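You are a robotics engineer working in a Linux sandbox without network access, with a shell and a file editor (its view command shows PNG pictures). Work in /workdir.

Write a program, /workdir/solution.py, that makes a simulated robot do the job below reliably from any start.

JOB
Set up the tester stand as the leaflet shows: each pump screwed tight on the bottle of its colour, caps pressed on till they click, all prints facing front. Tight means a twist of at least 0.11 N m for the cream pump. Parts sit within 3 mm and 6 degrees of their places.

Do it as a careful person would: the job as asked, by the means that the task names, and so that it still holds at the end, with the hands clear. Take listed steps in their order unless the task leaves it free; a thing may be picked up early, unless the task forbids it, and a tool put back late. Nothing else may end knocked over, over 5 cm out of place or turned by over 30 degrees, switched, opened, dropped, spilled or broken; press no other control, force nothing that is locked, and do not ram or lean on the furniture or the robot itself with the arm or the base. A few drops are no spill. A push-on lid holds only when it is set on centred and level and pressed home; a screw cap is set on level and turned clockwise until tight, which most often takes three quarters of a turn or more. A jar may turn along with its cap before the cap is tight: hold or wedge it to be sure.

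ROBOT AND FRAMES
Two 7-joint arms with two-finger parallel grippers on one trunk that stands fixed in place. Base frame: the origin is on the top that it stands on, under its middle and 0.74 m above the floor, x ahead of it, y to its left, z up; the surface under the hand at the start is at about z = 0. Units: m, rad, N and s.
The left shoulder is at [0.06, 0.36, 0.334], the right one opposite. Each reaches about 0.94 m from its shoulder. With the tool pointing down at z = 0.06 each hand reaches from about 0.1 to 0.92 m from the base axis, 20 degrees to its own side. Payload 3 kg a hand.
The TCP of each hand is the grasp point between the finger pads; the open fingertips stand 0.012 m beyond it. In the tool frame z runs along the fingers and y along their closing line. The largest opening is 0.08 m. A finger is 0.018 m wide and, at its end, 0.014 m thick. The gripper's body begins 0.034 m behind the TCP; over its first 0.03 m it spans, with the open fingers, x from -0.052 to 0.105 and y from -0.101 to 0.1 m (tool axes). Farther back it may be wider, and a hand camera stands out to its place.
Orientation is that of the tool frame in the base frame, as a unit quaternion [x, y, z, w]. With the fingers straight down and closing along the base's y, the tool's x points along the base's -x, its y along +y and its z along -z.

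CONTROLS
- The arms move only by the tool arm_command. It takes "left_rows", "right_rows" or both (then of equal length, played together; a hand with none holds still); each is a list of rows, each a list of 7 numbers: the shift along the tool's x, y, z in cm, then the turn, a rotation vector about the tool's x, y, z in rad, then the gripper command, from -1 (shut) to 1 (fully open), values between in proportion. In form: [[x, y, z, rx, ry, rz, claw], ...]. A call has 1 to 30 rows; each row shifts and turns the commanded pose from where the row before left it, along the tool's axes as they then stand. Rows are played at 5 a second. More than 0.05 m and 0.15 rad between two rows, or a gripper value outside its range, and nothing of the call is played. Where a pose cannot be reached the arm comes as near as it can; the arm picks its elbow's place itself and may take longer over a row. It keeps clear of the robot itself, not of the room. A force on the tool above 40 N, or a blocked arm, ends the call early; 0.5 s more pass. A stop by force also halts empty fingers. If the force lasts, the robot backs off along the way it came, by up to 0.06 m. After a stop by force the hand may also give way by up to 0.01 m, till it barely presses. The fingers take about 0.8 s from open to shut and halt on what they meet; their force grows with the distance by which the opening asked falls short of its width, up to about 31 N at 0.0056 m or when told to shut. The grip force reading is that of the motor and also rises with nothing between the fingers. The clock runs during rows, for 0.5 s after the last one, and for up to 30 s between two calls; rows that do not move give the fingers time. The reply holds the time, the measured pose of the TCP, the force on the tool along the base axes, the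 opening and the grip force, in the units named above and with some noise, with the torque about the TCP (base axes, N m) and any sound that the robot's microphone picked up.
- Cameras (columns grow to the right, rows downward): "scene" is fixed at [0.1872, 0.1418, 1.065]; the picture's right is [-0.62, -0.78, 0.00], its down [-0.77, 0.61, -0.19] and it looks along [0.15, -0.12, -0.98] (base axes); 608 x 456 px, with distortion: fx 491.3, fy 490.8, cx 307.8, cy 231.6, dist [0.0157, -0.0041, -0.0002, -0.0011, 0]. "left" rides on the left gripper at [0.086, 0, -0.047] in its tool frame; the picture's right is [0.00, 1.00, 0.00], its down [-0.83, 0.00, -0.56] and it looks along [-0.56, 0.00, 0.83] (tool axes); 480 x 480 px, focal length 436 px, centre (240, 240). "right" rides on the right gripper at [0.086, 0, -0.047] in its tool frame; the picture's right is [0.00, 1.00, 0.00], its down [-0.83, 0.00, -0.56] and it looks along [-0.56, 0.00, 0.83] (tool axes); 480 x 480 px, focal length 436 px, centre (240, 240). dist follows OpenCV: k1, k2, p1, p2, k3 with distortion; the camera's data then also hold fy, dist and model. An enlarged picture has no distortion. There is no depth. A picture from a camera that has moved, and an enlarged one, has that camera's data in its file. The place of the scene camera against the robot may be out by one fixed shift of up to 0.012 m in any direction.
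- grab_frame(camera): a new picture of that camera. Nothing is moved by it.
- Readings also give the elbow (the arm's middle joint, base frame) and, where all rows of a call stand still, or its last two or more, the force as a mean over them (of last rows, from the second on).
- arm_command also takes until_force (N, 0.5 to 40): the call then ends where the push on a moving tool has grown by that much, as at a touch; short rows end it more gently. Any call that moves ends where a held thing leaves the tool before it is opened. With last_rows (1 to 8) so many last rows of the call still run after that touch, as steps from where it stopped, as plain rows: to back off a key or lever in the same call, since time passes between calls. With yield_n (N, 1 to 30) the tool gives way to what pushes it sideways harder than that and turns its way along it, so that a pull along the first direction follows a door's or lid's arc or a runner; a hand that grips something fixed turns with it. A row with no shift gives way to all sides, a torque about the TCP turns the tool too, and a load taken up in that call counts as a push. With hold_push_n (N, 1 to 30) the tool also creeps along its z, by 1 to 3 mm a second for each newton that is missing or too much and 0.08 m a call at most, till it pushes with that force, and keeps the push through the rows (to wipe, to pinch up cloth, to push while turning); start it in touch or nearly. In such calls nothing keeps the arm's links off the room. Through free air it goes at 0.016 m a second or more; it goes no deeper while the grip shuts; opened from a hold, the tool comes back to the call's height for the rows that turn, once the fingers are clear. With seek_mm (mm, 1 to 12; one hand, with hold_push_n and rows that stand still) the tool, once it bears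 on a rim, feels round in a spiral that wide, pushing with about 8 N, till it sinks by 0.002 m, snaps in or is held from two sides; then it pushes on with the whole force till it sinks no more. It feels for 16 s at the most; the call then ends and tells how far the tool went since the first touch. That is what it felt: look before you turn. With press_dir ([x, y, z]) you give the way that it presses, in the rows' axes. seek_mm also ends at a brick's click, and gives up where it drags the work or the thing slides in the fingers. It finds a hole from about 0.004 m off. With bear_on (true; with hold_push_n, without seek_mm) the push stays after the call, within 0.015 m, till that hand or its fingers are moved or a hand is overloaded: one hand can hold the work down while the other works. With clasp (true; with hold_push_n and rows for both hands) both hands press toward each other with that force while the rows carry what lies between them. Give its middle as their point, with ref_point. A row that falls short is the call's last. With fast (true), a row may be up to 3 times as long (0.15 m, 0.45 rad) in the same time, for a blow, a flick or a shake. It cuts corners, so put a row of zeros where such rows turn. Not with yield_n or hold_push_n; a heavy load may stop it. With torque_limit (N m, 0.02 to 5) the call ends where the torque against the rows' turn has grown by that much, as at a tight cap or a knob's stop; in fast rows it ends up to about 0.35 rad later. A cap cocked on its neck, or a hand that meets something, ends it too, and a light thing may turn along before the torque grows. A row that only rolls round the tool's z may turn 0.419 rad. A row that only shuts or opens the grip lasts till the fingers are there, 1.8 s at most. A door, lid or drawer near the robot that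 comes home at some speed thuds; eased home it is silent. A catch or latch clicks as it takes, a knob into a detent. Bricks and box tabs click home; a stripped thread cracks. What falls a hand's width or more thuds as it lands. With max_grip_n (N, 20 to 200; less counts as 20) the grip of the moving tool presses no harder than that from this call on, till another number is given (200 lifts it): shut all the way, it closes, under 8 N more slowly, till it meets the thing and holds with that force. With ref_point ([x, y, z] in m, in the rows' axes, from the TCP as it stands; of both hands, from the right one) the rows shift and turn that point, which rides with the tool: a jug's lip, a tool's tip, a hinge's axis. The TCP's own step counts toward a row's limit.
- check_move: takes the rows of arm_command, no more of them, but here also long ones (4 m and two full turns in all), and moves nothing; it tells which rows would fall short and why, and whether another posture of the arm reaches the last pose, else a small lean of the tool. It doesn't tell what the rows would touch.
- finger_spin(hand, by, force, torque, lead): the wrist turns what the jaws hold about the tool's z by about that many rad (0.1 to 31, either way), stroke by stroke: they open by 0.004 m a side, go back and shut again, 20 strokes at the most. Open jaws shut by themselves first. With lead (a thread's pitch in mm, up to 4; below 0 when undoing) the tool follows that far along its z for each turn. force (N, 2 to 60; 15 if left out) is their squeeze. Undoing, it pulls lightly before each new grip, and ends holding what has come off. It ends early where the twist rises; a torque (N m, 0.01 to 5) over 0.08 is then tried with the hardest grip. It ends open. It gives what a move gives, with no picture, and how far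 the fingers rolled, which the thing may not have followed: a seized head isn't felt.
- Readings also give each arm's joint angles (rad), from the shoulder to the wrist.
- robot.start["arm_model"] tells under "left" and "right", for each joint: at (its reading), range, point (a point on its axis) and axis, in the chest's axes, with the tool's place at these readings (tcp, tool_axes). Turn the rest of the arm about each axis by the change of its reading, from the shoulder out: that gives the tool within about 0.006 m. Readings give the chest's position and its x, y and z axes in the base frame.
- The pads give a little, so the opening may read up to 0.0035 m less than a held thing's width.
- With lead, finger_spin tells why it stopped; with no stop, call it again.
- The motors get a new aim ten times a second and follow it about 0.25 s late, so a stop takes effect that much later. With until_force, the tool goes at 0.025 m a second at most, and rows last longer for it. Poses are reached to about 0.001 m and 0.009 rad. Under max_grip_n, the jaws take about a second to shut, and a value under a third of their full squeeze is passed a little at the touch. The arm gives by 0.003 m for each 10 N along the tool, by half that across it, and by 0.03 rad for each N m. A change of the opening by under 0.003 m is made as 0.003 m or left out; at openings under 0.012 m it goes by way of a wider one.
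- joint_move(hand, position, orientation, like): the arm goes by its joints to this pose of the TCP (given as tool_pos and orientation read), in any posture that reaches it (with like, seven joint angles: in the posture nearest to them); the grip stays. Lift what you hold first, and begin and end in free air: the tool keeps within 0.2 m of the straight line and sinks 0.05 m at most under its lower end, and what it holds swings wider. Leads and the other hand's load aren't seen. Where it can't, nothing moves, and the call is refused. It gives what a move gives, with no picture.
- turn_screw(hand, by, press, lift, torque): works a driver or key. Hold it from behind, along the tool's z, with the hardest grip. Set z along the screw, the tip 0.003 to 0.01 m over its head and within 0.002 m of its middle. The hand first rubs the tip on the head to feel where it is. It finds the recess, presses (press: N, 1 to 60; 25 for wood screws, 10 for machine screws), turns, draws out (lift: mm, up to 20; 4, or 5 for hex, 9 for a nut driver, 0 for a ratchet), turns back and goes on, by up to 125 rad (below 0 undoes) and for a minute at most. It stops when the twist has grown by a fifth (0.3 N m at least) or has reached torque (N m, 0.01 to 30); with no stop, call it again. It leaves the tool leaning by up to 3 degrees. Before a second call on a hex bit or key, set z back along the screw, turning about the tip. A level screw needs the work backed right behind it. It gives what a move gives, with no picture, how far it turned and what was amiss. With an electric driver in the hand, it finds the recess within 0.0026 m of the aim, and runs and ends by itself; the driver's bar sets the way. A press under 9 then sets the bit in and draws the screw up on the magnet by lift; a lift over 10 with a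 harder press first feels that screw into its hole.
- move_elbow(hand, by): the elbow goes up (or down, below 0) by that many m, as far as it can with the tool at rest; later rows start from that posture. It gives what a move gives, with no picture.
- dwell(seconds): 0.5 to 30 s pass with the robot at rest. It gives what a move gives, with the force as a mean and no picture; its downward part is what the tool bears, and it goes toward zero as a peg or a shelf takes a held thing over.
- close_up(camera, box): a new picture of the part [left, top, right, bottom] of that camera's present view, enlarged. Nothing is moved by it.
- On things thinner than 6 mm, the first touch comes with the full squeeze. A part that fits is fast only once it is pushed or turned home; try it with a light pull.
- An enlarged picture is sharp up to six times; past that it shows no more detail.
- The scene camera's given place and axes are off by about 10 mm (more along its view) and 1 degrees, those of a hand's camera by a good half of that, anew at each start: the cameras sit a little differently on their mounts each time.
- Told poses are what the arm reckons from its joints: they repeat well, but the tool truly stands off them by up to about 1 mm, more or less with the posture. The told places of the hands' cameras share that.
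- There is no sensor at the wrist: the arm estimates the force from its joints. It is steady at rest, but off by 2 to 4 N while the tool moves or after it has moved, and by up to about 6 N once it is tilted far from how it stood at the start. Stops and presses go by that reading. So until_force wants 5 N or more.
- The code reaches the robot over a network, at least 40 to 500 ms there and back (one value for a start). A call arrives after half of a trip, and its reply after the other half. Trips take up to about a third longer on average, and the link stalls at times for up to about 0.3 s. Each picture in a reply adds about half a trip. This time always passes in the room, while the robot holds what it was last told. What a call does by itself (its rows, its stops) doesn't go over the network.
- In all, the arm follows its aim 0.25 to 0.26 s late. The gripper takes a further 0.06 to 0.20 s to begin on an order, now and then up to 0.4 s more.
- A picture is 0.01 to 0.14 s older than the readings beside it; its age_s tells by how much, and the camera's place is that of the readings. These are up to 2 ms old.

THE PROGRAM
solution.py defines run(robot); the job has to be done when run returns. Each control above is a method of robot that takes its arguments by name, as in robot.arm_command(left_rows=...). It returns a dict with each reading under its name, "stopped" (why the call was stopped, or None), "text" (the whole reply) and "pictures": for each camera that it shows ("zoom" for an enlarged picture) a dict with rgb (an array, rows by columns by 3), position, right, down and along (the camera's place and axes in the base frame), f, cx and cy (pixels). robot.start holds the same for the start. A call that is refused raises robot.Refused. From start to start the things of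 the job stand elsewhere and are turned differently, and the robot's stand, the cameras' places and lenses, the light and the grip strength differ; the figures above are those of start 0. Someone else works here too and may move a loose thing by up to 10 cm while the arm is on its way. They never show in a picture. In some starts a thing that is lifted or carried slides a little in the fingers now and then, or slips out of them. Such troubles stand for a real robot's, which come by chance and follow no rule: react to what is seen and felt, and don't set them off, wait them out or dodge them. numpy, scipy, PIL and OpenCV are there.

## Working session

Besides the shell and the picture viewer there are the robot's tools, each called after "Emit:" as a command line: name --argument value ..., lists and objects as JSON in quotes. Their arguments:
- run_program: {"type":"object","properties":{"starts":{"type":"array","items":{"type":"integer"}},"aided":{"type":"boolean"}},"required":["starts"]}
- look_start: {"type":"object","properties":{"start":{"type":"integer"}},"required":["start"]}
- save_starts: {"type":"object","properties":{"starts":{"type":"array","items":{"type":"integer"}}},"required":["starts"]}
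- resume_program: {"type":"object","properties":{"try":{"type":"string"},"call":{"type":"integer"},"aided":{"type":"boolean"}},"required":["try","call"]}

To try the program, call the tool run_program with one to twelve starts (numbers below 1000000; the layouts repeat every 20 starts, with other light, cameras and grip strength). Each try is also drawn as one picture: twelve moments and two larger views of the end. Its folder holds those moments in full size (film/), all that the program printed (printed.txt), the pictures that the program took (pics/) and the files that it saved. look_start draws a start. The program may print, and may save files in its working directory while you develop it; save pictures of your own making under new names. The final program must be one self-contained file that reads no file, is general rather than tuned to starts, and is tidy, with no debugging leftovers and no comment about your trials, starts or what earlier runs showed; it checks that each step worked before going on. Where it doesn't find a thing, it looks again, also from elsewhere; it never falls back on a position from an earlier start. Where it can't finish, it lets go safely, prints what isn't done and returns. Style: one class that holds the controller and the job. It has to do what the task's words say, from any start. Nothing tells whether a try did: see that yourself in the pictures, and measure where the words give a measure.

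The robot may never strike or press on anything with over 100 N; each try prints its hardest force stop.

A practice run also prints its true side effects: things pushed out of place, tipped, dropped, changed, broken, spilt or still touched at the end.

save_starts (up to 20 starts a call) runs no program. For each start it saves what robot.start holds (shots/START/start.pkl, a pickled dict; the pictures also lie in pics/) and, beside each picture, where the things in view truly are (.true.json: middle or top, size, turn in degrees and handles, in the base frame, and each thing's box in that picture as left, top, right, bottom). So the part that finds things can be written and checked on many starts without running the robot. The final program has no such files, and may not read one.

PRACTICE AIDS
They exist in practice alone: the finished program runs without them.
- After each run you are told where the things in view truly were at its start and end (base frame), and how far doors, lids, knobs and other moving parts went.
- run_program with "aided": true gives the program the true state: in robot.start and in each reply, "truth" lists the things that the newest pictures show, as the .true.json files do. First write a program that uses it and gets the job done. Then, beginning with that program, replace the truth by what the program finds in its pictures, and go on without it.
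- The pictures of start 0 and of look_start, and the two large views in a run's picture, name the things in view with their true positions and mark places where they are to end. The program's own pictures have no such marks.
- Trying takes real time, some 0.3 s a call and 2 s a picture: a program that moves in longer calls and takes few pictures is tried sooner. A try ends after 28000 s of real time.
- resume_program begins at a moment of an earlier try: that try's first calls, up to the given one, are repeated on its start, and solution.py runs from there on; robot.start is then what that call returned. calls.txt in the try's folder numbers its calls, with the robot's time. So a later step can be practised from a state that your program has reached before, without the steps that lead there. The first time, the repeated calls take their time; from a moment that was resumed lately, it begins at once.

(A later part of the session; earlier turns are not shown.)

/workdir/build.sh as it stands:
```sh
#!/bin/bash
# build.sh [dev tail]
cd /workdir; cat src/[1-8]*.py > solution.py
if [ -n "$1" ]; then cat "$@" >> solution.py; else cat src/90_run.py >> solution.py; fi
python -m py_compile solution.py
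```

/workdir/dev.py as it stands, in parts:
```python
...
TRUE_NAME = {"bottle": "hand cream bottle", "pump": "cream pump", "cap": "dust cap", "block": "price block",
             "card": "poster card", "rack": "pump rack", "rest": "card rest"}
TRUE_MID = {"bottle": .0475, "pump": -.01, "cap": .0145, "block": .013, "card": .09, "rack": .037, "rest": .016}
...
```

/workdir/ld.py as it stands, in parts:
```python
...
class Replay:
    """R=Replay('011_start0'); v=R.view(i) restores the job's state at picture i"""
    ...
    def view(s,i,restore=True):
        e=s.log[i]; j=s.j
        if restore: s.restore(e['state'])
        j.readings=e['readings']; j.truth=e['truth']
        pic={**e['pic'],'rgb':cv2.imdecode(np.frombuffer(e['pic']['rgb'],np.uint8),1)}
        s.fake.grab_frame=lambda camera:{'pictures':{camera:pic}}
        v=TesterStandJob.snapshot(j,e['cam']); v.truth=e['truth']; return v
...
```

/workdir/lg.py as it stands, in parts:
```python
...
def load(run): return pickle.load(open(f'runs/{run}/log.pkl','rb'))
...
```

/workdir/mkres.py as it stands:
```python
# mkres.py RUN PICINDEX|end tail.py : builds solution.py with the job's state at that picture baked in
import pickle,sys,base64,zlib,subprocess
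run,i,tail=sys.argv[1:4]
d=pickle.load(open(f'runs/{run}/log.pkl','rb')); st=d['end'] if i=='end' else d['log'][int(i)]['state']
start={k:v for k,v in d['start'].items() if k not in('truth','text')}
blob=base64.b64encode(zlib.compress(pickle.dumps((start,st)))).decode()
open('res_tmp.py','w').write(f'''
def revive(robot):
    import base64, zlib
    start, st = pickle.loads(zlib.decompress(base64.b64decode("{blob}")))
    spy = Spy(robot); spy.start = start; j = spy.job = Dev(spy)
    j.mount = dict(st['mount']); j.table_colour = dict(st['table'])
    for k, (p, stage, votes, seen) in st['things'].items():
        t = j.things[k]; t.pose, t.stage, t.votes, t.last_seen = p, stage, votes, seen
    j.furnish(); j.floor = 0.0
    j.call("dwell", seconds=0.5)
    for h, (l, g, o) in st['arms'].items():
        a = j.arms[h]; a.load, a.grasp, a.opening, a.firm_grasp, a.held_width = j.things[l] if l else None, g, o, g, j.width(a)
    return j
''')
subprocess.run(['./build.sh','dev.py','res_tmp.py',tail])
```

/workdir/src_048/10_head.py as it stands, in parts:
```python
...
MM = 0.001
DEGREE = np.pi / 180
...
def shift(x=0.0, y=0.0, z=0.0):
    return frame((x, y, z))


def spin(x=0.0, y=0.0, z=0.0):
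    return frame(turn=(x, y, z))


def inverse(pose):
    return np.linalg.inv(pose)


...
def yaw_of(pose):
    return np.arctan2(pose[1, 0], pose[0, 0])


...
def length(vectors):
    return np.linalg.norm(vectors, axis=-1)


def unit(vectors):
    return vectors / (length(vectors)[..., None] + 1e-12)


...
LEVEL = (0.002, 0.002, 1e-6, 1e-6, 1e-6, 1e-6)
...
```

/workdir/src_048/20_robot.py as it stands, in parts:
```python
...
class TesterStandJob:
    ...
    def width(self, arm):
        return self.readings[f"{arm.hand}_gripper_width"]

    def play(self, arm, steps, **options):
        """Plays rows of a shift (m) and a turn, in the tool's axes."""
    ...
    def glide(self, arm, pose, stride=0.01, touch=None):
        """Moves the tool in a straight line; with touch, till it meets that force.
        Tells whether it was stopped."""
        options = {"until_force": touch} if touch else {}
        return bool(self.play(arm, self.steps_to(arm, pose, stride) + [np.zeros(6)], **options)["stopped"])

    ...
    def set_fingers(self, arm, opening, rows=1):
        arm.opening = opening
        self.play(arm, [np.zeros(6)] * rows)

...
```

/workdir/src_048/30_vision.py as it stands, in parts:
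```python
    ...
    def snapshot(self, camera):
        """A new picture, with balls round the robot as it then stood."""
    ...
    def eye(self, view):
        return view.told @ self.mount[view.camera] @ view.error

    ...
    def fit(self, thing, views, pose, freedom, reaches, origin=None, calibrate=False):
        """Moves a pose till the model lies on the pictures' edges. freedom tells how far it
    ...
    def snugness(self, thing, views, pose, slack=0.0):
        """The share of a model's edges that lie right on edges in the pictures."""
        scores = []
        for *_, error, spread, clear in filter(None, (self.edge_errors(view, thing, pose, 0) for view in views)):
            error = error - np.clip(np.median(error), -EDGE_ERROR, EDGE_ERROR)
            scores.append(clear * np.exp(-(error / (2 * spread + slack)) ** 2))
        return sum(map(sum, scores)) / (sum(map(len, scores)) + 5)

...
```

```bash
cd /workdir && python rv.py 049_start2172 3 0.9 70 71 82 && grep -n "def " src/30_vision.py | tr -s ' ' | tr '\n' ';'; sed -n '/def snugness/,/^    def /p;/def fit(/,/^    def /p' src/30_vision.py; cat ld.py
```

```text
4: def view_of(self, picture, camera):;17: def snapshot(self, camera):;26: def robot_depths(self, view):;38: def eye(self, view):;41: def project(self, view, points):;50: def point_at(self, view, pixels, height):;59: def sample(image, pixels):;67: def chroma(rgb):;74: def balance(self, views):;90: def mask(self, view, colour):;112: def share(self, view, colour, pixels):;115: def tone(self, view, pixels):;122: def behind(eye, points, boxes, grow):;131: def visible(self, view, points, thing):;145: def in_front(self, view, pose, hull):;153: def outline(self, view, thing, pose, coloured=False):;187: def inner_lines(self, view, thing, pose):;199: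 def crossings(pixels, normals, steps):;204: def colour_steps(self, view, colour, pixels, normals, reach):;215: def sharp_edges(self, view, pixels, normals, reach):;228: def edge_errors(self, view, thing, pose, reach):;250: def fit(self, thing, views, pose, freedom, reaches, origin=None, calibrate=False):;295: def snugness(self, thing, views, pose, slack=0.0):;303: def refit(self, thing, views, freedom=(0.002, 0.002, 1e-6, 1e-6, 1e-6, 0.004)):;310: def support(self, thing, views, pose, slack=0.002):;330: def blobs(self, thing, view, height):;349: def fallen_cards(self, card, views):;371: def guesses(self, thing, views, level):;395: def credit(self, thing, views, pose, slack=0.002):;400: def merit(self, thing, views, pose):;404: def refined(self, thing, views, pose, freedom=NEAR):;415: def has_room(self, thing, pose):;421: def facing(self, view, poses):;425: def best_views(self, thing, views, pose):;430: def locate(self, thing, views):;452: def confirm(self, thing, views):;470: def read_mark(self, thing, views):;479: def certainty(thing):;482: def mark_shows(self, thing, view, pose):;509: def viewpoint(self, arms, target, distance, headings=None, leans=(0, 20, 34), thing=None):;530: def look_at(self, target, distance, arms=None, **options):;540: def find_stand(self):;561: def furnish(self):;573: def calibrate(self, arm):;600: def missing(self):;603: def take_stock(self, views):;609: def survey(self, views=()):;    def fit(self, thing, views, pose, freedom, reaches, origin=None, calibrate=False):
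        """Moves a pose till the model lies on the pictures' edges. freedom tells how far it
        may shift and turn (m, rad): about its middle, or in the frame origin. With
        calibrate, the camera's place on its mount and the arm's error in each picture are
        fitted as well."""
        axes = np.eye(3) if origin is None else origin[:3, :3]
        if calibrate:
            freedom = np.concatenate([freedom, MOUNT_ERROR, *[ARM_ERROR] * len(views)])
            for view in views:
                view.error = np.eye(4)
        stiffness, moved = 1 / np.square([*freedom, EDGE_ERROR]), np.zeros(len(freedom) + 1)
        for reach in reaches:
            pivot = apply(pose, thing.shape.middle[None])[0] if origin is None else origin[:3, 3]
            rows = []
            for view in views:
                found = self.edge_errors(view, thing, pose, reach)
                if found is None:
                    continue
                points, push, error, spread, clear = found
                eye = self.eye(view)
                way, seen = push @ eye[:3, :3].T, (points - eye[:3, 3]) @ eye[:3, :3]
                slopes = [way @ axes, np.cross(points - pivot, way) @ axes]
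                if calibrate:
                    own = -np.column_stack([push, np.cross(seen, push)])
                    slopes += [own] + [own * (other is view) for other in views]
                weight = clear * min(1, 60 / len(points))
                rows.append(np.column_stack([error, spread, weight, *slopes, np.ones(len(points))]))
            if not rows:
                continue
            rows = np.concatenate(rows)
            (error, spread, clear), slopes = rows[:, :3].T, rows[:, 3:]
            step = np.zeros(len(moved))
            for looseness in (4, 2, 1.5, 1.5, 1.5):
                weight = clear / (spread ** 2 + ((error - slopes @ step) / looseness) ** 2)
                step = np.linalg.solve((slopes.T * weight) @ slopes + np.diag(stiffness),
                                       (slopes.T * weight) @ error - stiffness * moved)
            moved[:-1] += step[:-1]
            pose = frame(pivot + axes @ step[:3], axes @ step[3:6]) @ shift(*-pivot) @ pose
            if calibrate:
                mount, *errors = (frame(*part) for part in step[6:-1].reshape(-1, 2, 3))
                self.mount[views[0].camera] = self.mount[views[0].camera] @ mount
                for view, error in zip(views, errors):
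                    view.error = view.error @ error
        return pose

    def snugness(self, thing, views, pose, slack=0.0):
    def snugness(self, thing, views, pose, slack=0.0):
        """The share of a model's edges that lie right on edges in the pictures."""
        scores = []
        for *_, error, spread, clear in filter(None, (self.edge_errors(view, thing, pose, 0) for view in views)):
            error = error - np.clip(np.median(error), -EDGE_ERROR, EDGE_ERROR)
            scores.append(clear * np.exp(-(error / (2 * spread + slack)) ** 2))
        return sum(map(sum, scores)) / (sum(map(len, scores)) + 5)

    def refit(self, thing, views, freedom=(0.002, 0.002, 1e-6, 1e-6, 1e-6, 0.004)):
import pickle,time,lg,glob,json,sys
exec(''.join(open(f).read() for f in sorted(glob.glob('src/[1-8]*.py'))))
np.set_printoptions(precision=4,suppress=True,linewidth=170)
class Fake:
    class Refused(Exception): pass
    def __init__(s,start): s.start=start
    def grab_frame(s,camera): return {'pictures':{camera:s.start['pictures'][camera]}}
def job(s): return TesterStandJob(Fake(pickle.load(open(f'shots/{s}/start.pkl','rb'))))
def show(j,v,things=None,sc=1,poses=None):
    im=cv2.resize(np.clip(v.raw,0,255).astype(np.uint8),None,fx=sc,fy=sc,interpolation=cv2.INTER_CUBIC)
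    for k,th in enumerate(things or j.things.values()):
        pose=th.pose if poses is None else poses[k]
        if pose is None or not th.colour: continue
        for P,col in((j.outline(v,th,pose)[0],(255,0,0)),(j.inner_lines(v,th,pose)[0],(0,80,255))):
            for u in (j.project(v,P)[0]+.5)*sc-.5: cv2.circle(im,(int(u[0]*16),int(u[1]*16)),12,col,-1,cv2.LINE_AA,4)
    return im
exec(open('dev.py').read())
class Replay:
    """R=Replay('011_start0'); v=R.view(i) restores the job's state at picture i"""
    def __init__(s,run):
        s.d=pickle.load(open(f'runs/{run}/log.pkl','rb')); s.log=s.d['log']; s.fake=Fake(s.d['start']); s.j=Dev(s.fake); s.j.readings=s.log[0]['readings']
    def restore(s,st):
        j=s.j; j.mount=dict(st['mount']); j.table_colour=dict(st['table'])
        for k,(p,pl,fr,*ls) in st['things'].items():
            if k in j.things: t=j.things[k]; t.pose,t.stage,t.last_seen=p,int(pl),(ls or [None])[0]; t.votes=fr.copy() if isinstance(fr,np.ndarray) else np.array([fr or 0.,0,-10,-10][:len(t.shape.twins)])
        if j.stand.pose is not None: j.furnish()
        for h,(l,g,o) in st['arms'].items(): a=j.arms[h]; a.load,a.grasp,a.opening=j.things[l] if l else None,g,o; a.firm_grasp=g
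    def view(s,i,restore=True):
        e=s.log[i]; j=s.j
        if restore: s.restore(e['state'])
        j.readings=e['readings']; j.truth=e['truth']
        pic={**e['pic'],'rgb':cv2.imdecode(np.frombuffer(e['pic']['rgb'],np.uint8),1)}
        s.fake.grab_frame=lambda camera:{'pictures':{camera:pic}}
        v=TesterStandJob.snapshot(j,e['cam']); v.truth=e['truth']; return v
    def index(s): return ' '.join(f"{i}:{e['n']}{e['cam'][0]}:{e['by']}" for i,e in enumerate(s.log))
```

View /workdir/pics/a.png

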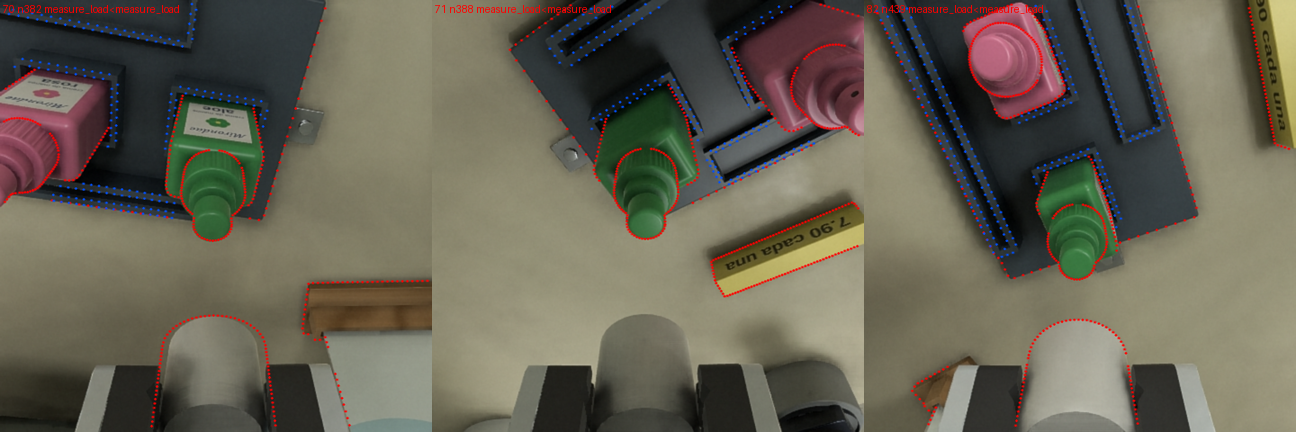

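```bash
cd /workdir && cat > t117.py <<'E'
from ld import *
import re,os
rows=[]
for run in sys.argv[2:]:
    run=os.path.basename(run.rstrip('/'))
    try: R=Replay(run)
    except Exception as e: continue
    j=R.j; calls=R.d['calls']; first=None
    for i,e in enumerate(R.log):
        if not e['by'].startswith('measure_load'): continue
        name=e['state']['arms'][e['cam']][0]
        if not name or name=='card': continue
        v=R.view(i); arm=j.arms[e['cam']]; th=arm.load
        g=[c for c in calls if c['n']<e['n'] and c['hand']==e['cam'] and c['by'].startswith('set_fingers<grip')]
        if not g: continue
        w0=g[-1]['reply'][f"{arm.hand}_gripper_width"]
        tool=j.tool(arm); firm=tool@inverse(arm.grasp)
        pose=j.fit(th,[v],firm,LEVEL,(0.004, 0.002, -0.002, -0.0015, -0.001, 0, 0))
        slide=length((pose - firm)[:3, 3] @ tool[:3, :3] * [1, 0.5, 1]); sn=j.snugness(th,[v],pose,0.0005)
        c=[t for t in e['truth'] if t['name']==TRUE_NAME[th.kind]]
        if not c: continue
        mid=(pose@shift(z=TRUE_MID[th.kind]))[:3,3]; t=min(c,key=lambda t:length(mid-t['centre']))
        ray=unit(mid-j.eye(v)[:3,3]); alt=[]
        for d in (-0.008,0.008,0.016):
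            p=j.fit(th,[v],shift(*ray*d)@pose,LEVEL,(-0.002,-0.001,0,0)); alt.append(j.snugness(th,[v],p,0.0005))
        rows.append((run,i,th.kind,sn,slide/MM,(j.width(arm)-w0)/MM,length(mid-t['centre'])/MM,max(alt)))
pickle.dump(rows,open(sys.argv[1],'wb'))
E
export OMP_NUM_THREADS=1; (timeout 560 python t117.py t117a.pkl runs/049_* runs/044_* runs/039_* & timeout 560 python t117.py t117b.pkl runs/042_* runs/041_* runs/040_* runs/038_* ; wait); python - <<'E'
import pickle,numpy as np
rows=pickle.load(open('t117a.pkl','rb'))+pickle.load(open('t117b.pkl','rb'))
for k in ('bottle','pump','cap','block'):
    r=np.array([x[3:] for x in rows if x[2]==k]); ok=r[:,3]<2
    print(k,len(r),'snug pct',np.percentile(r[ok,0],[1,5,25,50]).round(2),'dw',np.percentile(r[ok,2],[0,1,5,50,95,99,100]).round(1),'alt-snug',np.percentile(r[ok,4]-r[ok,0],[50,90,99,100]).round(2))
for x in rows:
    if x[6]>2: print(*x[:3],np.round(x[3:],2),'MISSED' if x[3]>.5 and x[4]<1.6 else '')
E
```

```text
bottle 295 snug pct [0.26 0.52 0.69 0.82] dw [-0.6 -0.5  0.   0.   0.   0.   0.2] alt-snug [-0.    0.28  0.65  0.77]
pump 299 snug pct [0.82 0.84 0.87 0.89] dw [-0.4 -0.4 -0.3  0.   0.   0.   0. ] alt-snug [-0.04 -0.01  0.01  0.02]
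cap 295 snug pct [0.81 0.84 0.87 0.89] dw [-1.  -0.4 -0.2  0.   0.   0.   0. ] alt-snug [-0.08 -0.04  0.03  0.07]
block 99 snug pct [0.8  0.82 0.88 0.89] dw [-0.3 -0.3 -0.1  0.   0.   0.   0. ] alt-snug [-0.26 -0.1  -0.    0.02]
049_start2170 63 bottle [0.6  2.73 0.   2.46 0.89] 
049_start2170 65 bottle [0.43 1.68 0.   2.69 0.93] 
049_start2170 126 block [0.75 1.97 0.   3.52 0.63] 
049_start2171 38 bottle [0.78 0.78 0.   2.04 0.86] MISSED
049_start2171 51 bottle [ 0.5   0.92 -0.6  12.31  0.69] MISSED
049_start2171 52 bottle [ 0.35  2.71 -0.6  13.22  0.74] 
049_start2171 109 block [0.86 0.01 0.   2.23 0.62] MISSED
049_start2171 110 block [0.88 0.04 0.   2.06 0.78] MISSED
049_start2172 70 cap [ 0.57  0.83 -0.5  17.05  0.75] MISSED
049_start2172 71 cap [ 0.55  0.85 -0.5  16.79  0.74] MISSED
049_start2175 83 cap [0.44 6.69 0.   6.52 0.57] 
049_start2175 86 cap [0.56 6.05 0.   5.7  0.65] 
049_start2176 31 bottle [0.69 1.76 0.   2.15 0.78] 
049_start2178 77 cap [0.52 6.83 0.   7.1  0.6 ] 
044_start2156 31 bottle [0.58 1.46 0.   2.66 0.84] MISSED
044_start2156 32 bottle [0.68 0.98 0.   2.29 0.83] MISSED
044_start2156 52 pump [0.88 1.77 0.   2.21 0.82] 
044_start2156 72 cap [0.9  1.37 0.   3.32 0.87] MISSED
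044_start2158 102 cap [ 0.42  5.13 -0.2   5.88  0.61] 
044_start2158 105 cap [ 0.53  6.31 -0.2   4.8   0.66] 
044_start2158 112 cap [ 0.57  3.19 -1.   13.3   0.65] 
044_start2159 30 bottle [0.59 1.72 0.   2.67 0.75] 
044_start2160 23 bottle [ 0.29  2.03 -0.2  10.96  0.72] 
044_start2160 83 cap [0.78 3.12 0.   4.11 0.86] 
044_start2161 41 pump [ 0.84  1.57 -0.4   2.36  0.8 ] MISSED
044_start2161 69 cap [0.55 4.31 0.   5.17 0.78] 
044_start2162 117 block [ 0.93  0.02  0.   14.35  0.69] MISSED
044_start2162 118 block [ 0.93  0.21  0.   14.98  0.65] MISSED
044_start2162 119 block [ 0.89  0.18  0.   15.21  0.61] MISSED
044_start2162 120 block [ 0.89  0.14  0.   14.78  0.69] MISSED
044_start2162 121 block [ 0.86  0.06  0.   14.94  0.75] MISSED
044_start2162 122 block [ 0.85  0.26  0.   14.84  0.74] MISSED
044_start2163 86 cap [0.91 2.27 0.   2.69 0.83] 
044_start2165 24 bottle [0.6  1.98 0.   2.62 0.8 ] 
044_start2165 76 cap [0.88 1.04 0.   3.92 0.85] MISSED
044_start2165 77 cap [0.85 0.42 0.   4.65 0.84] MISSED
044_start2165 94 block [0.93 0.04 0.   2.03 0.76] MISSED
044_start2166 24 bottle [0.47 1.52 0.   2.3  0.89] 
044_start2166 31 bottle [0.67 0.96 0.   3.   0.76] MISSED
044_start2166 32 bottle [0.79 0.12 0.   2.81 0.65] MISSED
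044_start2166 70 cap [0.86 0.7  0.   2.24 0.77] MISSED
044_start2166 71 cap [0.91 0.06 0.   2.41 0.86] MISSED
044_start2166 81 cap [0.87 0.48 0.   2.21 0.75] MISSED
044_start2166 82 cap [0.85 0.08 0.   2.4  0.74] MISSED
044_start2166 88 cap [0.89 0.48 0.   2.65 0.77] MISSED
044_start2166 89 cap [0.86 0.33 0.   2.46 0.75] MISSED
039_start2120 55 bottle [0.58 0.55 0.   2.2  0.88] MISSED
039_start2120 56 bottle [0.23 1.5  0.   3.11 0.89] 
039_start2123 60 bottle [0.9  0.02 0.   2.04 0.8 ] MISSED
039_start2123 117 block [ 0.86  0.16 -0.2   3.83  0.56] MISSED
039_start2123 118 block [ 0.86  0.41 -0.2   3.16  0.61] MISSED
039_start2126 23 bottle [0.63 1.51 0.   2.88 0.81] MISSED
039_start2129 60 bottle [ 0.6   2.89 -0.3  12.1   0.63] 
039_start2130 51 pump [0.87 3.31 0.   3.44 0.82] 
039_start2130 52 pump [0.89 1.13 0.   2.48 0.87] MISSED
039_start2130 53 pump [0.88 0.63 0.   2.8  0.86] MISSED
042_start2132 83 cap [0.62 5.16 0.   5.95 0.77] 
042_start2132 84 cap [0.85 0.07 0.   4.69 0.89] MISSED
042_start2132 85 cap [0.85 0.06 0.   4.31 0.88] MISSED
042_start2134 23 bottle [0.91 0.24 0.   2.17 0.8 ] MISSED
042_start2134 24 bottle [0.83 0.55 0.   2.88 0.78] MISSED
042_start2134 38 bottle [0.87 0.18 0.   2.75 0.78] MISSED
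042_start2134 52 pump [0.83 2.93 0.   5.64 0.84] 
042_start2134 54 pump [0.78 1.28 0.   3.28 0.73] MISSED
042_start2134 62 pump [0.86 1.29 0.   3.54 0.8 ] MISSED
042_start2134 63 pump [0.86 0.1  0.   2.83 0.82] MISSED
042_start2135 82 cap [0.62 6.09 0.   6.65 0.71] 
042_start2135 83 cap [0.69 4.66 0.   3.69 0.64] 
042_start2135 84 cap [0.85 0.09 0.   8.03 0.91] MISSED
042_start2135 85 cap [0.8  0.07 0.   7.34 0.89] MISSED
042_start2135 91 cap [0.61 6.74 0.   7.59 0.66] 
042_start2135 92 cap [0.57 5.01 0.   5.98 0.75] 
042_start2135 98 block [0.87 0.51 0.   3.18 0.67] MISSED
042_start2135 99 block [0.88 0.01 0.   3.97 0.67] MISSED
042_start2136 59 pump [ 0.88  5.49 -0.1   6.37  0.9 ] 
042_start2136 69 pump [0.91 0.26 0.   2.26 0.88] MISSED
042_start2136 78 cap [0.52 5.58 0.   5.47 0.8 ] 
042_start2136 79 cap [0.73 0.91 0.   3.84 0.82] MISSED
042_start2136 80 cap [0.68 2.29 0.   3.85 0.83] 
042_start2136 90 cap [ 0.89  0.28 -0.2   2.13  0.8 ] MISSED
042_start2137 89 block [0.86 0.43 0.   3.72 0.6 ] MISSED
042_start2137 90 block [0.87 0.16 0.   4.25 0.49] MISSED
042_start2138 30 bottle [0.64 1.21 0.   2.12 0.92] MISSED
042_start2138 31 bottle [0.41 1.28 0.   2.67 0.88] 
042_start2138 68 pump [0.85 4.46 0.   4.49 0.87] 
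042_start2138 69 pump [0.9  0.52 0.   4.25 0.85] MISSED
042_start2138 70 pump [0.87 0.08 0.   3.67 0.86] MISSED
042_start2138 71 pump [0.88 0.44 0.   4.35 0.86] MISSED
042_start2138 72 pump [0.88 1.   0.   3.39 0.85] MISSED
042_start2138 73 pump [0.88 0.8  0.   4.52 0.84] MISSED
042_start2138 74 pump [0.87 0.77 0.   2.32 0.85] MISSED
042_start2138 75 pump [0.85 0.27 0.   3.2  0.85] MISSED
042_start2138 109 cap [0.47 6.97 0.   6.88 0.62] 
042_start2138 110 cap [0.67 5.57 0.   6.16 0.75] 
042_start2139 37 bottle [ 0.56  0.83 -0.6  16.6   0.61] MISSED
042_start2139 38 bottle [ 0.24  2.15 -0.6  16.4   0.68] 
042_start2139 40 bottle [ 0.57  1.65 -0.6   2.73  0.72] 
042_start2139 89 cap [0.87 1.14 0.   2.3  0.7 ] MISSED
042_start2139 90 cap [0.88 0.21 0.   2.95 0.74] MISSED
042_start2139 131 block [0.87 0.55 0.   3.4  0.81] MISSED
042_start2139 132 block [0.87 0.22 0.   3.79 0.81] MISSED
042_start2140 24 bottle [0.88 0.54 0.   2.13 0.88] MISSED
042_start2140 86 cap [0.85 1.7  0.   2.39 0.78] 
042_start2141 31 bottle [0.77 0.29 0.   2.1  0.89] MISSED
042_start2141 36 bottle [0.41 0.93 0.   2.73 0.85] 
042_start2141 38 bottle [0.72 0.23 0.   2.11 0.84] MISSED
042_start2142 44 bottle [ 0.24  0.58 -0.4  10.36  0.72] 
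042_start2143 38 bottle [0.55 5.88 0.   5.97 0.83] 
```

```bash
cd /workdir && sed -n 195,292p src/20_robot.py && cat > r_unstick.py <<'E'
def run(robot):
    j = revive(robot); arm = j.arms[HAND_X]; home = j.tool(arm)
    def cap(label):
        j.snapshot(arm.hand)
        t = min((t for t in j.truth if t["name"] == "dust cap"), key=lambda t: length(np.array(t["centre"]) - j.tool(arm)[:3, 3]))
        at = j.tool(arm)
        print(label, "tool", ((at - home)[:3, 3] @ home[:3, :3] / MM).round(1), "cap in tool", ((np.array(t["centre"]) - at[:3, 3]) @ at[:3, :3] / MM).round(1), "z", t["centre"][2], "tilt", t["tilt"], "rel", round((t["yaw"] - yaw_of(at) / DEGREE) % 30), "F", j.readings[f"{arm.hand}_contact_force"], "w", j.width(arm), j.clicked)
    try:
        cap("start")
        experiment(j, arm, home, cap)
    except Exception:
        traceback.print_exc(file=sys.stdout)
E
cat > x_a.py <<'E'
HAND_X = "right"
def experiment(j, arm, home, cap):
    for x in (4, 8, 10, 0, -4, -8, -10, 0):
        j.glide(arm, home @ shift(x * MM), 0.002); cap(f"x {x}")
E
cat x_a.py r_unstick.py > r_tmp.py; python mkres.py 049_start2178 86 r_tmp.py
```

```text
    # Readings and plain moves

    def call(self, control, **arguments):
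        """Calls the robot, and keeps track of what the hands hold."""
        reply = getattr(self.robot, control)(**arguments)
        if "left_tool_pos" in reply:
            self.readings = reply
        self.clicked |= "snap" in (reply.get("heard") or "")
        for arm in self.arms.values():
            if arm.load:
                thing = arm.load
                thing.pose = self.tool(arm) @ inverse(arm.grasp)
                if "left the tool" in (reply.get("stopped") or "") or self.width(arm) < 0.9 * arm.held_width - 0.002:
                    arm.load = None
                    self.lose(thing)
                    raise Setback(f"the {thing.name} slipped out of the fingers")
        if "passed its limit" in (reply.get("stopped") or ""):
            raise Setback("a hand met something hard")
        return reply

    def lose(self, thing):
        """Forgets a thing's pose, but not where to look for it."""
        if thing.pose is not None:
            thing.last_seen = self.middle(thing) * [1, 1, 0]
        thing.pose, thing.stage = None, 0

    def tool(self, arm):
        return frame(self.readings[f"{arm.hand}_tool_pos"],
                     Rotation.from_quat(self.readings[f"{arm.hand}_orientation"]).as_rotvec())

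    def posture(self, arm):
        return np.array(self.readings[f"{arm.hand}_joint angles"])

    def width(self, arm):
        return self.readings[f"{arm.hand}_gripper_width"]

    def play(self, arm, steps, **options):
        """Plays rows of a shift (m) and a turn, in the tool's axes."""
        claw = float(np.clip(2 * arm.opening / OPEN - 1, -1, 1))
        rows = [[*map(float, np.multiply(step, [100] * 3 + [1] * 3)), claw] for step in steps]
        for first in range(0, len(rows), 30):
            reply = self.call("arm_command", **{f"{arm.hand}_rows": rows[first:first + 30]}, **options)
            if reply["stopped"]:
                break
        return reply

    def steps_to(self, arm, pose, stride):
        start = self.tool(arm)
        way, turn = pose[:3, 3] - start[:3, 3], turn_of(inverse(start) @ pose)
        count = int(max(length(way) / stride, length(turn) / 0.12)) + 1
        return [np.append(way @ (start @ spin(*turn * index / count))[:3, :3], turn) / count
                for index in range(count)]

    def glide(self, arm, pose, stride=0.01, touch=None):
        """Moves the tool in a straight line; with touch, till it meets that force.
        Tells whether it was stopped."""
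        options = {"until_force": touch} if touch else {}
        return bool(self.play(arm, self.steps_to(arm, pose, stride) + [np.zeros(6)], **options)["stopped"])

    def blocked(self, arm, pose, force=7):
        """Moves slowly to a pose, and tells whether something is in the way. The force is only
        an estimate, so a stop counts once it comes twice at the same place."""
        for tries in range(6):
            before = self.tool(arm)
            if not self.glide(arm, pose, 0.005, touch=force):
                return False
            if tries and length((self.tool(arm) - before)[:3, 3]) < 0.003:
                break
        return True

    def approach(self, arm, pose, thing=None):
        """Moves slowly to a pose. If something is in the way, the thing there has to be looked for afresh."""
        start = self.posture(arm)
        if self.blocked(arm, pose):
            arm.shunned.append(start)
            if thing:
                self.lose(thing)
            raise Setback(f"the {arm.hand} hand met something on its way down")

    def settle(self, arm, pose, point=np.zeros(3)):
        """Moves to a pose close by, till a point of the tool frame is right where it belongs."""
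        for tries in range(4):
            miss = length(apply(pose, point[None]) - apply(self.tool(arm), point[None]))[0]
            if miss < (0.0006 if tries < 3 else 0.003):
                return
            self.glide(arm, pose)
        arm.shunned.append(self.posture(arm))
        raise Setback(f"the {arm.hand} arm falls {miss / MM:.0f} mm short of its aim")

    def set_fingers(self, arm, opening, rows=1):
        arm.opening = opening
        self.play(arm, [np.zeros(6)] * rows)

    def rise(self, arm, height):
        self.glide(arm, shift(z=height) @ self.tool(arm))

    # Planning
```

Emit:
resume_program --try "049_start2178" --call 486 --aided true

```text
start 2178: the program ran to its end; ended at 1033 s after 18 calls; force stops 0; side effects: ts cover1 is still touched; picture: runs/050_start2178/film.png
truly, at the start (base frame, m): hand cream bottle middle [0.196, 0.038, 0.048], turned -87.0 degrees; hand cream bottle middle [0.33, 0.129, 0.048], turned 173.0 degrees; hand cream bottle middle [0.272, 0.014, 0.048], turned -39.0 degrees; poster card middle [0.456, 0.061, 0.098], turned -57.0 degrees; price block middle [0.245, -0.137, 0.013], turned 105.0 degrees; cream pump middle [0.53, -0.515, 0.064], turned -69.0 degrees; dust cap middle [0.336, -0.419, 0.015], turned -101.0 degrees; cream pump middle [0.491, -0.413, 0.064], turned -69.0 degrees; dust cap middle [0.338, -0.552, 0.015], turned -76.0 degrees; cream pump middle [0.51, -0.464, 0.064], turned -69.0 degrees; dust cap middle [0.238, -0.578, 0.015], turned -82.0 degrees; leaflet middle [0.684, -0.2, 0.273], turned -90.0 degrees; card rest middle [0.456, 0.061, 0.016], turned -57.0 degrees; pump rack middle [0.51, -0.464, 0.037], turned -69.0 degrees
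truly, at the end (base frame, m): hand cream bottle middle [0.36, -0.115, 0.06], turned -89.0 degrees; hand cream bottle middle [0.362, -0.199, 0.061], turned -90.0 degrees; hand cream bottle middle [0.36, -0.285, 0.06], turned -89.0 degrees; poster card middle [0.456, 0.061, 0.098], turned -57.0 degrees; cream pump middle [0.36, -0.115, 0.084], turned -120.0 degrees; dust cap middle [0.36, -0.115, 0.126], turned -56.0 degrees; cream pump middle [0.364, -0.198, 0.086], turned 149.0 degrees; dust cap middle [0.367, -0.196, 0.13], turned -22.0 degrees; cream pump middle [0.36, -0.285, 0.084], turned -69.0 degrees; dust cap middle [0.238, -0.578, 0.015], turned -82.0 degrees; card rest middle [0.456, 0.061, 0.016], turned -57.0 degrees; pump rack middle [0.51, -0.464, 0.037], turned -69.0 degrees; leaflet middle [0.684, -0.2, 0.273], turned -90.0 degrees
start tool [0. 0. 0.] cap in tool [-0.1  5.3  4.5] z 0.129 tilt 3 rel 28 F [-1.0, 0.2, 0.3] w 0.0386 False
x 4 tool [ 3.7 -0.2 -0.1] cap in tool [-0.6  5.4  4.6] z 0.129 tilt 3 rel 28 F [0.1, -0.6, 0.8] w 0.0386 False
x 8 tool [ 8.4  0.4 -0.4] cap in tool [-0.9  5.4  3.9] z 0.13 tilt 7 rel 28 F [0.8, -0.7, 2.5] w 0.0386 False
x 10 tool [ 9.2 -0.1 -0.4] cap in tool [-0.7  5.6  3.9] z 0.13 tilt 7 rel 28 F [2.3, -0.6, 3.1] w 0.0386 False
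x 0 tool [ 1.3 -0.   0.6] cap in tool [-0.4  5.   3.9] z 0.129 tilt 8 rel 28 F [-1.8, -0.8, 3.7] w 0.0386 False
x -4 tool [-4.3 -0.6  0.7] cap in tool [-0.5  4.4  3.8] z 0.129 tilt 8 rel 28 F [-1.4, -0.3, 3.6] w 0.0386 False
x -8 tool [-6.1 -0.6  0.1] cap in tool [0.2 4.8 4.4] z 0.129 tilt 6 rel 28 F [-7.3, 1.3, 3.0] w 0.0384 False
x -10 tool [-6.7 -0.4  0.7] cap in tool [-0.   5.   3.8] z 0.129 tilt 8 rel 28 F [-15.6, 2.5, 2.8] w 0.0384 False
x 0 tool [-4.5  1.4 -0.2] cap in tool [-0.6  4.7  3.7] z 0.13 tilt 7 rel 28 F [-1.5, -1.8, 0.7] w 0.0386 False
```

```bash
cd /workdir && cat > x_b.py <<'E'
HAND_X = "right"
def experiment(j, arm, home, cap):
    j.set_fingers(arm, 0.0); cap("shut")
    for k in range(14):
        j.play(arm, [np.array([0, 0, 0.001, 0, 0, 0])])
        if j.clicked or j.readings["right_contact_force"][2] > 32: break
    cap(f"pressed {k}")
    j.set_fingers(arm, 0.0387, rows=3); cap("open")
    j.set_fingers(arm, 0.0); cap("shut")
    for k in range(14):
        j.play(arm, [np.array([0, 0, 0.001, 0, 0, 0])])
        if j.readings["right_contact_force"][2] > 32: break
    cap(f"pressed {k}")
    j.set_fingers(arm, 0.0387, rows=3); cap("open")
E
cat x_b.py r_unstick.py > r_tmp.py; python mkres.py 049_start2178 86 r_tmp.py
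```

```text
(no output)
```

Emit:
resume_program --try "049_start2178" --call 486 --aided true

```text
start 2178: the program ran to its end; ended at 1038 s after 25 calls; force stops 0; side effects: ts cover1 is still touched; picture: runs/051_start2178/film.png
truly, at the start (base frame, m): hand cream bottle middle [0.196, 0.038, 0.048], turned -87.0 degrees; hand cream bottle middle [0.33, 0.129, 0.048], turned 173.0 degrees; hand cream bottle middle [0.272, 0.014, 0.048], turned -39.0 degrees; poster card middle [0.456, 0.061, 0.098], turned -57.0 degrees; price block middle [0.245, -0.137, 0.013], turned 105.0 degrees; cream pump middle [0.53, -0.515, 0.064], turned -69.0 degrees; dust cap middle [0.336, -0.419, 0.015], turned -101.0 degrees; cream pump middle [0.491, -0.413, 0.064], turned -69.0 degrees; dust cap middle [0.338, -0.552, 0.015], turned -76.0 degrees; cream pump middle [0.51, -0.464, 0.064], turned -69.0 degrees; dust cap middle [0.238, -0.578, 0.015], turned -82.0 degrees; leaflet middle [0.684, -0.2, 0.273], turned -90.0 degrees; card rest middle [0.456, 0.061, 0.016], turned -57.0 degrees; pump rack middle [0.51, -0.464, 0.037], turned -69.0 degrees
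truly, at the end (base frame, m): hand cream bottle middle [0.36, -0.115, 0.06], turned -89.0 degrees; hand cream bottle middle [0.361, -0.198, 0.061], turned -90.0 degrees; hand cream bottle middle [0.36, -0.285, 0.06], turned -89.0 degrees; cream pump middle [0.36, -0.115, 0.084], turned -120.0 degrees; dust cap middle [0.36, -0.115, 0.126], turned -56.0 degrees; cream pump middle [0.362, -0.197, 0.086], turned 149.0 degrees; dust cap middle [0.363, -0.195, 0.127], turned -22.0 degrees; cream pump middle [0.36, -0.285, 0.084], turned -69.0 degrees; dust cap middle [0.238, -0.578, 0.015], turned -82.0 degrees; card rest middle [0.456, 0.061, 0.016], turned -57.0 degrees; pump rack middle [0.51, -0.464, 0.037], turned -69.0 degrees; leaflet middle [0.684, -0.2, 0.273], turned -90.0 degrees
start tool [0. 0. 0.] cap in tool [-0.1  5.5  4.6] z 0.129 tilt 3 rel 28 F [-1.0, 0.2, 0.3] w 0.0386 False
shut tool [ 0.  -0.   0.1] cap in tool [-0.9  0.4  5.5] z 0.128 tilt 1 rel 28 F [-0.8, 0.3, -0.5] w 0.0267 False
pressed 4 tool [-0.5  0.4  1.5] cap in tool [-0.4  0.   6.1] z 0.126 tilt 0 rel 28 F [-3.0, -2.1, 12.2] w 0.0267 True
open tool [-0.   0.4  1.2] cap in tool [-1.   5.3  5.4] z 0.127 tilt 3 rel 28 F [-0.2, -0.2, 1.5] w 0.0386 True
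shut tool [0.  0.4 1.5] cap in tool [-0.9 -0.   6.1] z 0.126 tilt 1 rel 28 F [0.4, 0.5, 0.7] w 0.0267 True
pressed 7 tool [-0.7  1.   1.6] cap in tool [-1.1 -0.3  6. ] z 0.126 tilt 1 rel 28 F [-6.6, -6.1, 34.2] w 0.0267 True
open tool [-0.6  0.9  1.2] cap in tool [-0.4  4.9  5.4] z 0.127 tilt 3 rel 28 F [-1.0, -0.6, 2.0] w 0.0384 True
```

```bash
cd /workdir && cat > x_c.py <<'E'
HAND_X = "right"
def experiment(j, arm, home, cap):
    j.set_fingers(arm, 0.0); cap("shut")
    for k in range(14):
        j.play(arm, [np.array([0, 0, 0.001, 0, 0, 0])])
        if j.clicked or j.readings["right_contact_force"][2] > 32: break
    cap(f"pressed {k}")
    j.set_fingers(arm, 0.031, rows=3); cap("open")
    for k in range(4):
        j.play(arm, [np.array([0, 0, 0, 0, 0, 0.06])] * 2); cap(f"roll {j.readings['right_torque']}")
    j.set_fingers(arm, 0.0387, rows=3); cap("open")
E
cat x_c.py r_unstick.py > r_tmp.py; python mkres.py 049_start2178 86 r_tmp.py
```

```text
(no output)
```

Emit:
resume_program --try "049_start2178" --call 486 --aided true

```text
start 2178: the program ran to its end; ended at 1035 s after 22 calls; force stops 0; side effects: ts cover1 is still touched; picture: runs/052_start2178/film.png
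truly, at the start (base frame, m): hand cream bottle middle [0.196, 0.038, 0.048], turned -87.0 degrees; hand cream bottle middle [0.33, 0.129, 0.048], turned 173.0 degrees; hand cream bottle middle [0.272, 0.014, 0.048], turned -39.0 degrees; poster card middle [0.456, 0.061, 0.098], turned -57.0 degrees; price block middle [0.245, -0.137, 0.013], turned 105.0 degrees; cream pump middle [0.53, -0.515, 0.064], turned -69.0 degrees; dust cap middle [0.336, -0.419, 0.015], turned -101.0 degrees; cream pump middle [0.491, -0.413, 0.064], turned -69.0 degrees; dust cap middle [0.338, -0.552, 0.015], turned -76.0 degrees; cream pump middle [0.51, -0.464, 0.064], turned -69.0 degrees; dust cap middle [0.238, -0.578, 0.015], turned -82.0 degrees; leaflet middle [0.684, -0.2, 0.273], turned -90.0 degrees; card rest middle [0.456, 0.061, 0.016], turned -57.0 degrees; pump rack middle [0.51, -0.464, 0.037], turned -69.0 degrees
truly, at the end (base frame, m): hand cream bottle middle [0.36, -0.115, 0.06], turned -89.0 degrees; hand cream bottle middle [0.362, -0.198, 0.061], turned -90.0 degrees; hand cream bottle middle [0.36, -0.285, 0.06], turned -89.0 degrees; cream pump middle [0.36, -0.115, 0.084], turned -120.0 degrees; dust cap middle [0.36, -0.115, 0.126], turned -56.0 degrees; cream pump middle [0.363, -0.197, 0.086], turned 144.0 degrees; dust cap middle [0.365, -0.196, 0.127], turned -49.0 degrees; cream pump middle [0.36, -0.285, 0.084], turned -69.0 degrees; dust cap middle [0.238, -0.578, 0.015], turned -82.0 degrees; card rest middle [0.456, 0.061, 0.016], turned -57.0 degrees; pump rack middle [0.51, -0.464, 0.037], turned -69.0 degrees; leaflet middle [0.684, -0.2, 0.273], turned -90.0 degrees
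start tool [0. 0. 0.] cap in tool [-0.1  5.5  4.6] z 0.129 tilt 3 rel 28 F [-1.0, 0.2, 0.3] w 0.0386 False
shut tool [ 0.  -0.   0.1] cap in tool [-0.9  0.4  5.5] z 0.128 tilt 1 rel 28 F [-0.8, 0.2, -0.5] w 0.0267 False
pressed 4 tool [-0.5  0.4  1.5] cap in tool [-0.4  0.   6.1] z 0.126 tilt 0 rel 28 F [-2.7, -1.8, 12.0] w 0.0267 True
open tool [-0.3  0.4  1.4] cap in tool [-0.9  2.2  5.2] z 0.127 tilt 1 rel 28 F [0.1, 0.6, -0.2] w 0.0306 True
roll [-0.07, 0.09, 0.01] tool [-0.3  1.2  1.3] cap in tool [-0.7  1.5  5.3] z 0.127 tilt 2 rel 28 F [-1.3, -0.4, 11.1] w 0.0306 True
roll [-0.09, -0.02, -0.01] tool [-0.4  1.2  1.4] cap in tool [-0.4  1.5  5.2] z 0.127 tilt 2 rel 28 F [-1.9, -0.2, 10.6] w 0.0306 True
roll [-0.13, -0.03, 0.09] tool [-0.7  1.3  1.4] cap in tool [-0.7  2.   5.2] z 0.127 tilt 2 rel 28 F [-2.1, -0.3, 10.4] w 0.0306 True
roll [0.04, -0.16, 0.15] tool [-0.2  1.2  1.4] cap in tool [-0.2  1.7  5.2] z 0.127 tilt 2 rel 28 F [-2.1, -1.2, 11.5] w 0.0306 True
open tool [-0.1  1.2  1.2] cap in tool [-0.9  5.3  5.5] z 0.127 tilt 4 rel 28 F [-0.9, -0.9, 1.8] w 0.0384 True
```

```bash
cd /workdir && cat > x_d.py <<'E'
HAND_X = "right"
def experiment(j, arm, home, cap):
    j.set_fingers(arm, 0.0); cap("shut")
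    for k in range(14):
        j.play(arm, [np.array([0, 0, 0.001, 0, 0, 0])])
        if j.clicked or j.readings["right_contact_force"][2] > 32: break
    cap(f"pressed {k}")
    j.set_fingers(arm, 0.033, rows=3); cap("open")
    j.glide(arm, home @ shift(0, -0.003, 0.0015), 0.001); cap("centred")
    for k in range(14):
        j.play(arm, [np.array([0, 0, 0.001, 0, 0, 0])])
        if k % 2: cap("down")
        if j.readings["right_contact_force"][2] > 32: break
    j.glide(arm, home @ shift(0, -0.003, 0.0015), 0.001); cap("back")
    for a in (5, 10, 15, 20, 25, 0):
        j.glide(arm, home @ shift(0, -0.003, 0.0015) @ spin(y=a * DEGREE), 0.001); cap(f"pitch {a} {j.readings['right_torque']}")
    j.glide(arm, home @ shift(0, 0, 0.0015), 0.001)
    j.set_fingers(arm, 0.0387, rows=3); cap("open")
E
cat x_d.py r_unstick.py > r_tmp.py; python mkres.py 049_start2178 86 r_tmp.py; grep -h CLINGS runs/0{39,42,44}*/notes.txt; ls runs/*/trials.txt
```

```text
[385 889s p76]    CLINGS cap 1 err [0.7 0.1 0.2] tilt 0.1/0
[389 894s p77]    CLINGS cap 1 err [0.7 0.1 0.2] tilt 0.1/0
[393 898s p78]    CLINGS cap 1 err [0.7 0.1 0.2] tilt 0.1/0
[397 902s p79]    CLINGS cap 1 err [0.7 0.1 0.2] tilt 0.1/0
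[367 729s p72]    CLINGS cap 1 err [ 7.8  9.1 -3.4] tilt 0.4/16
[371 733s p73]    CLINGS cap 1 err [ 7.8 10.1 -7.4] tilt 0.4/20
[375 736s p74]    CLINGS cap 1 err [-0.2 -0.9  0.6] tilt 0.4/0
[450 1002s p80]    CLINGS cap 2 err [-10.8   3.5  -2. ] tilt 0.3/16
runs/036_start2114/trials.txt
runs/037_start2114/trials.txt
```

Emit:
resume_program --try "049_start2178" --call 486 --aided true

```text
start 2178: the program ran to its end; ended at 1054 s after 44 calls; force stops 0; side effects: none; picture: runs/053_start2178/film.png
truly, at the start (base frame, m): hand cream bottle middle [0.196, 0.038, 0.048], turned -87.0 degrees; hand cream bottle middle [0.33, 0.129, 0.048], turned 173.0 degrees; hand cream bottle middle [0.272, 0.014, 0.048], turned -39.0 degrees; poster card middle [0.456, 0.061, 0.098], turned -57.0 degrees; price block middle [0.245, -0.137, 0.013], turned 105.0 degrees; cream pump middle [0.53, -0.515, 0.064], turned -69.0 degrees; dust cap middle [0.336, -0.419, 0.015], turned -101.0 degrees; cream pump middle [0.491, -0.413, 0.064], turned -69.0 degrees; dust cap middle [0.338, -0.552, 0.015], turned -76.0 degrees; cream pump middle [0.51, -0.464, 0.064], turned -69.0 degrees; dust cap middle [0.238, -0.578, 0.015], turned -82.0 degrees; leaflet middle [0.684, -0.2, 0.273], turned -90.0 degrees; card rest middle [0.456, 0.061, 0.016], turned -57.0 degrees; pump rack middle [0.51, -0.464, 0.037], turned -69.0 degrees
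truly, at the end (base frame, m): hand cream bottle middle [0.36, -0.115, 0.06], turned -89.0 degrees; hand cream bottle middle [0.359, -0.2, 0.06], turned -90.0 degrees; hand cream bottle middle [0.36, -0.285, 0.06], turned -89.0 degrees; cream pump middle [0.36, -0.115, 0.084], turned -120.0 degrees; dust cap middle [0.36, -0.115, 0.126], turned -56.0 degrees; cream pump middle [0.359, -0.2, 0.084], turned 149.0 degrees; dust cap middle [0.359, -0.2, 0.126], turned -22.0 degrees; cream pump middle [0.36, -0.285, 0.084], turned -69.0 degrees; dust cap middle [0.238, -0.578, 0.015], turned -82.0 degrees; card rest middle [0.456, 0.061, 0.016], turned -57.0 degrees; pump rack middle [0.51, -0.464, 0.037], turned -69.0 degrees; leaflet middle [0.684, -0.2, 0.273], turned -90.0 degrees
start tool [0. 0. 0.] cap in tool [-0.1  5.5  4.6] z 0.129 tilt 3 rel 28 F [-0.9, 0.1, 0.4] w 0.0386 False
shut tool [ 0.  -0.   0.1] cap in tool [-0.9  0.4  5.5] z 0.128 tilt 1 rel 28 F [-0.8, 0.3, -0.5] w 0.0267 False
pressed 4 tool [-0.5  0.4  1.5] cap in tool [-0.4  0.   6.1] z 0.126 tilt 0 rel 28 F [-3.0, -2.1, 12.2] w 0.0267 True
open tool [-0.   0.4  1.3] cap in tool [-0.8  3.1  5.3] z 0.127 tilt 2 rel 28 F [0.0, -0.1, 1.3] w 0.0327 True
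centred tool [-0.2 -2.5  1.8] cap in tool [-0.6  2.8  5.8] z 0.126 tilt 1 rel 28 F [-0.1, 0.2, 11.4] w 0.0327 True
down tool [-1.2 -2.   1.6] cap in tool [-0.7  2.7  6.1] z 0.126 tilt 1 rel 28 F [-2.5, -0.4, 17.0] w 0.0324 True
down tool [-1.3 -1.6  1.8] cap in tool [-0.2  3.2  4.9] z 0.127 tilt 1 rel 28 F [-2.7, -0.8, 21.8] w 0.0324 True
down tool [-1.4 -1.5  1.9] cap in tool [-0.1  3.1  4.8] z 0.127 tilt 1 rel 28 F [-3.0, -1.4, 26.4] w 0.0324 True
down tool [-1.3 -0.7  2.1] cap in tool [-0.2  2.3  4.6] z 0.127 tilt 2 rel 28 F [-3.9, -1.4, 29.5] w 0.0324 True
back tool [-0.7 -2.5  1.7] cap in tool [-0.2  2.9  5.9] z 0.126 tilt 1 rel 28 F [-1.9, -0.1, 32.1] w 0.0324 True
pitch 5 [0.19, -0.45, 0.05] tool [-1.6 -2.5  1.5] cap in tool [-0.6  3.3  6.1] z 0.126 tilt 2 rel 28 F [1.1, 0.9, 29.2] w 0.0329 True
pitch 10 [-0.08, -0.85, 0.0] tool [-1.7 -2.7  1.3] cap in tool [-0.9  3.4  5.2] z 0.127 tilt 2 rel 28 F [6.0, 1.2, 29.1] w 0.0331 True
pitch 15 [-0.22, 0.11, -0.13] tool [ 6.2 -7.3 13.6] cap in tool [-4.8  1.3 -9. ] z 0.127 tilt 3 rel 28 F [-0.1, -0.3, 0.5] w 0.0327 True
pitch 20 [-0.15, 0.1, -0.17] tool [-0.3 -2.8  1.5] cap in tool [-1.8  2.9  5.8] z 0.126 tilt 0 rel 26 F [-0.9, -0.3, -1.5] w 0.0327 True
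pitch 25 [-0.14, 0.16, -0.07] tool [ 0.  -3.5  0.9] cap in tool [-2.8  3.5  6.1] z 0.126 tilt 0 rel 27 F [-0.4, 0.6, -1.0] w 0.0327 True
pitch 0 [-0.19, 0.03, 0.05] tool [ 0.2 -3.   2.1] cap in tool [0.8 2.7 5.5] z 0.126 tilt 0 rel 28 F [-0.2, 0.0, -0.3] w 0.0327 True
open tool [0.1 0.1 1.8] cap in tool [ 0.9 -0.3  5.8] z 0.126 tilt 0 rel 28 F [-1.1, -0.4, -1.1] w 0.0386 True
```

```bash
cd /workdir && cat runs/036_start2114/printed.txt runs/037_start2114/printed.txt | cut -c1-200; for r in 036 037; do grep -B1 -E "^[0-9]+ [1-9] " runs/${r}_start2114/trials.txt | cut -c1-110 | head -30; done; wc -l runs/03[67]*/trials.txt
```

```text
(array([ 0.278, -0.249,  0.015]), 0, -79.0)
full 0 0 1 0 0 0 1 0 0 1 0 0 0 0 0 0 0 17 0 1 0 0 0 0 0 0 0 0 0 0
pos 0 0 0 0 0 0 0 0 0 1 0 0 0 0 0 0 0 0 0 1 0 1 0 0 0 0 0 0 0 0
high 0 0 0 0 0 1 0 0 0 0 0 0 0 0 0 1 0 0 0 0 0 0 0 0 0 1 0 0 0 0
deep 0 1 0 0 0 0 0 0 0 0 0 0 0 0 0 0 0 0 0 0 1 0 0 0 1 0 0 0 1 0
aside 1 0 0 0 0 0 0 1 0 0 0 0 0 0 1 0 17 1 0 0 0 0 0 0 0 0 0 0 0 0
(array([ 0.279, -0.25 ,  0.015]), 0, -79.0)
[492 1819s] STOP arm_command stopped in row 1 (left hand): the force on the tool passed its limit at 40 N (the readings are from after the stop); the commanded
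Traceback (most recent call last):
  File "solution.py", line 2205, in run
    j.glide(arm, pose); j.set_fingers(arm, 0.0); w0 = j.width(arm)
                        ~~~~~~~~~~~~~^^^^^^^^^^
  File "solution.py", line 567, in set_fingers
    self.play(arm, [np.zeros(6)])
    ~~~~~~~~~^^^^^^^^^^^^^^^^^^^^
  File "solution.py", line 526, in play
    reply = self.call("arm_command", **{f"{arm.hand}_rows": rows[first:first + 30]}, **options)
  File "solution.py", line 2111, in call
    return super().call(control, **k)
           ~~~~~~~~~~~~^^^^^^^^^^^^^^
  File "solution.py", line 502, in call
    raise Setback("a hand met something hard")
<run_path>.Setback: a hand met something hard
full 00000000000000000000000000000000
high 00000000000000000000010000000000
deep 00000000000000000000000000000000
64 0 high want 261 w 25.8 25.8 d [ 0.1 -8.5 11.7] tilt 0 rel 20
64 1 high want 261 w 25.8 25.8 d [-0.7 -0.3 11.7] tilt 0 rel 18
  150 runs/036_start2114/trials.txt
   97 runs/037_start2114/trials.txt
  247 total
```

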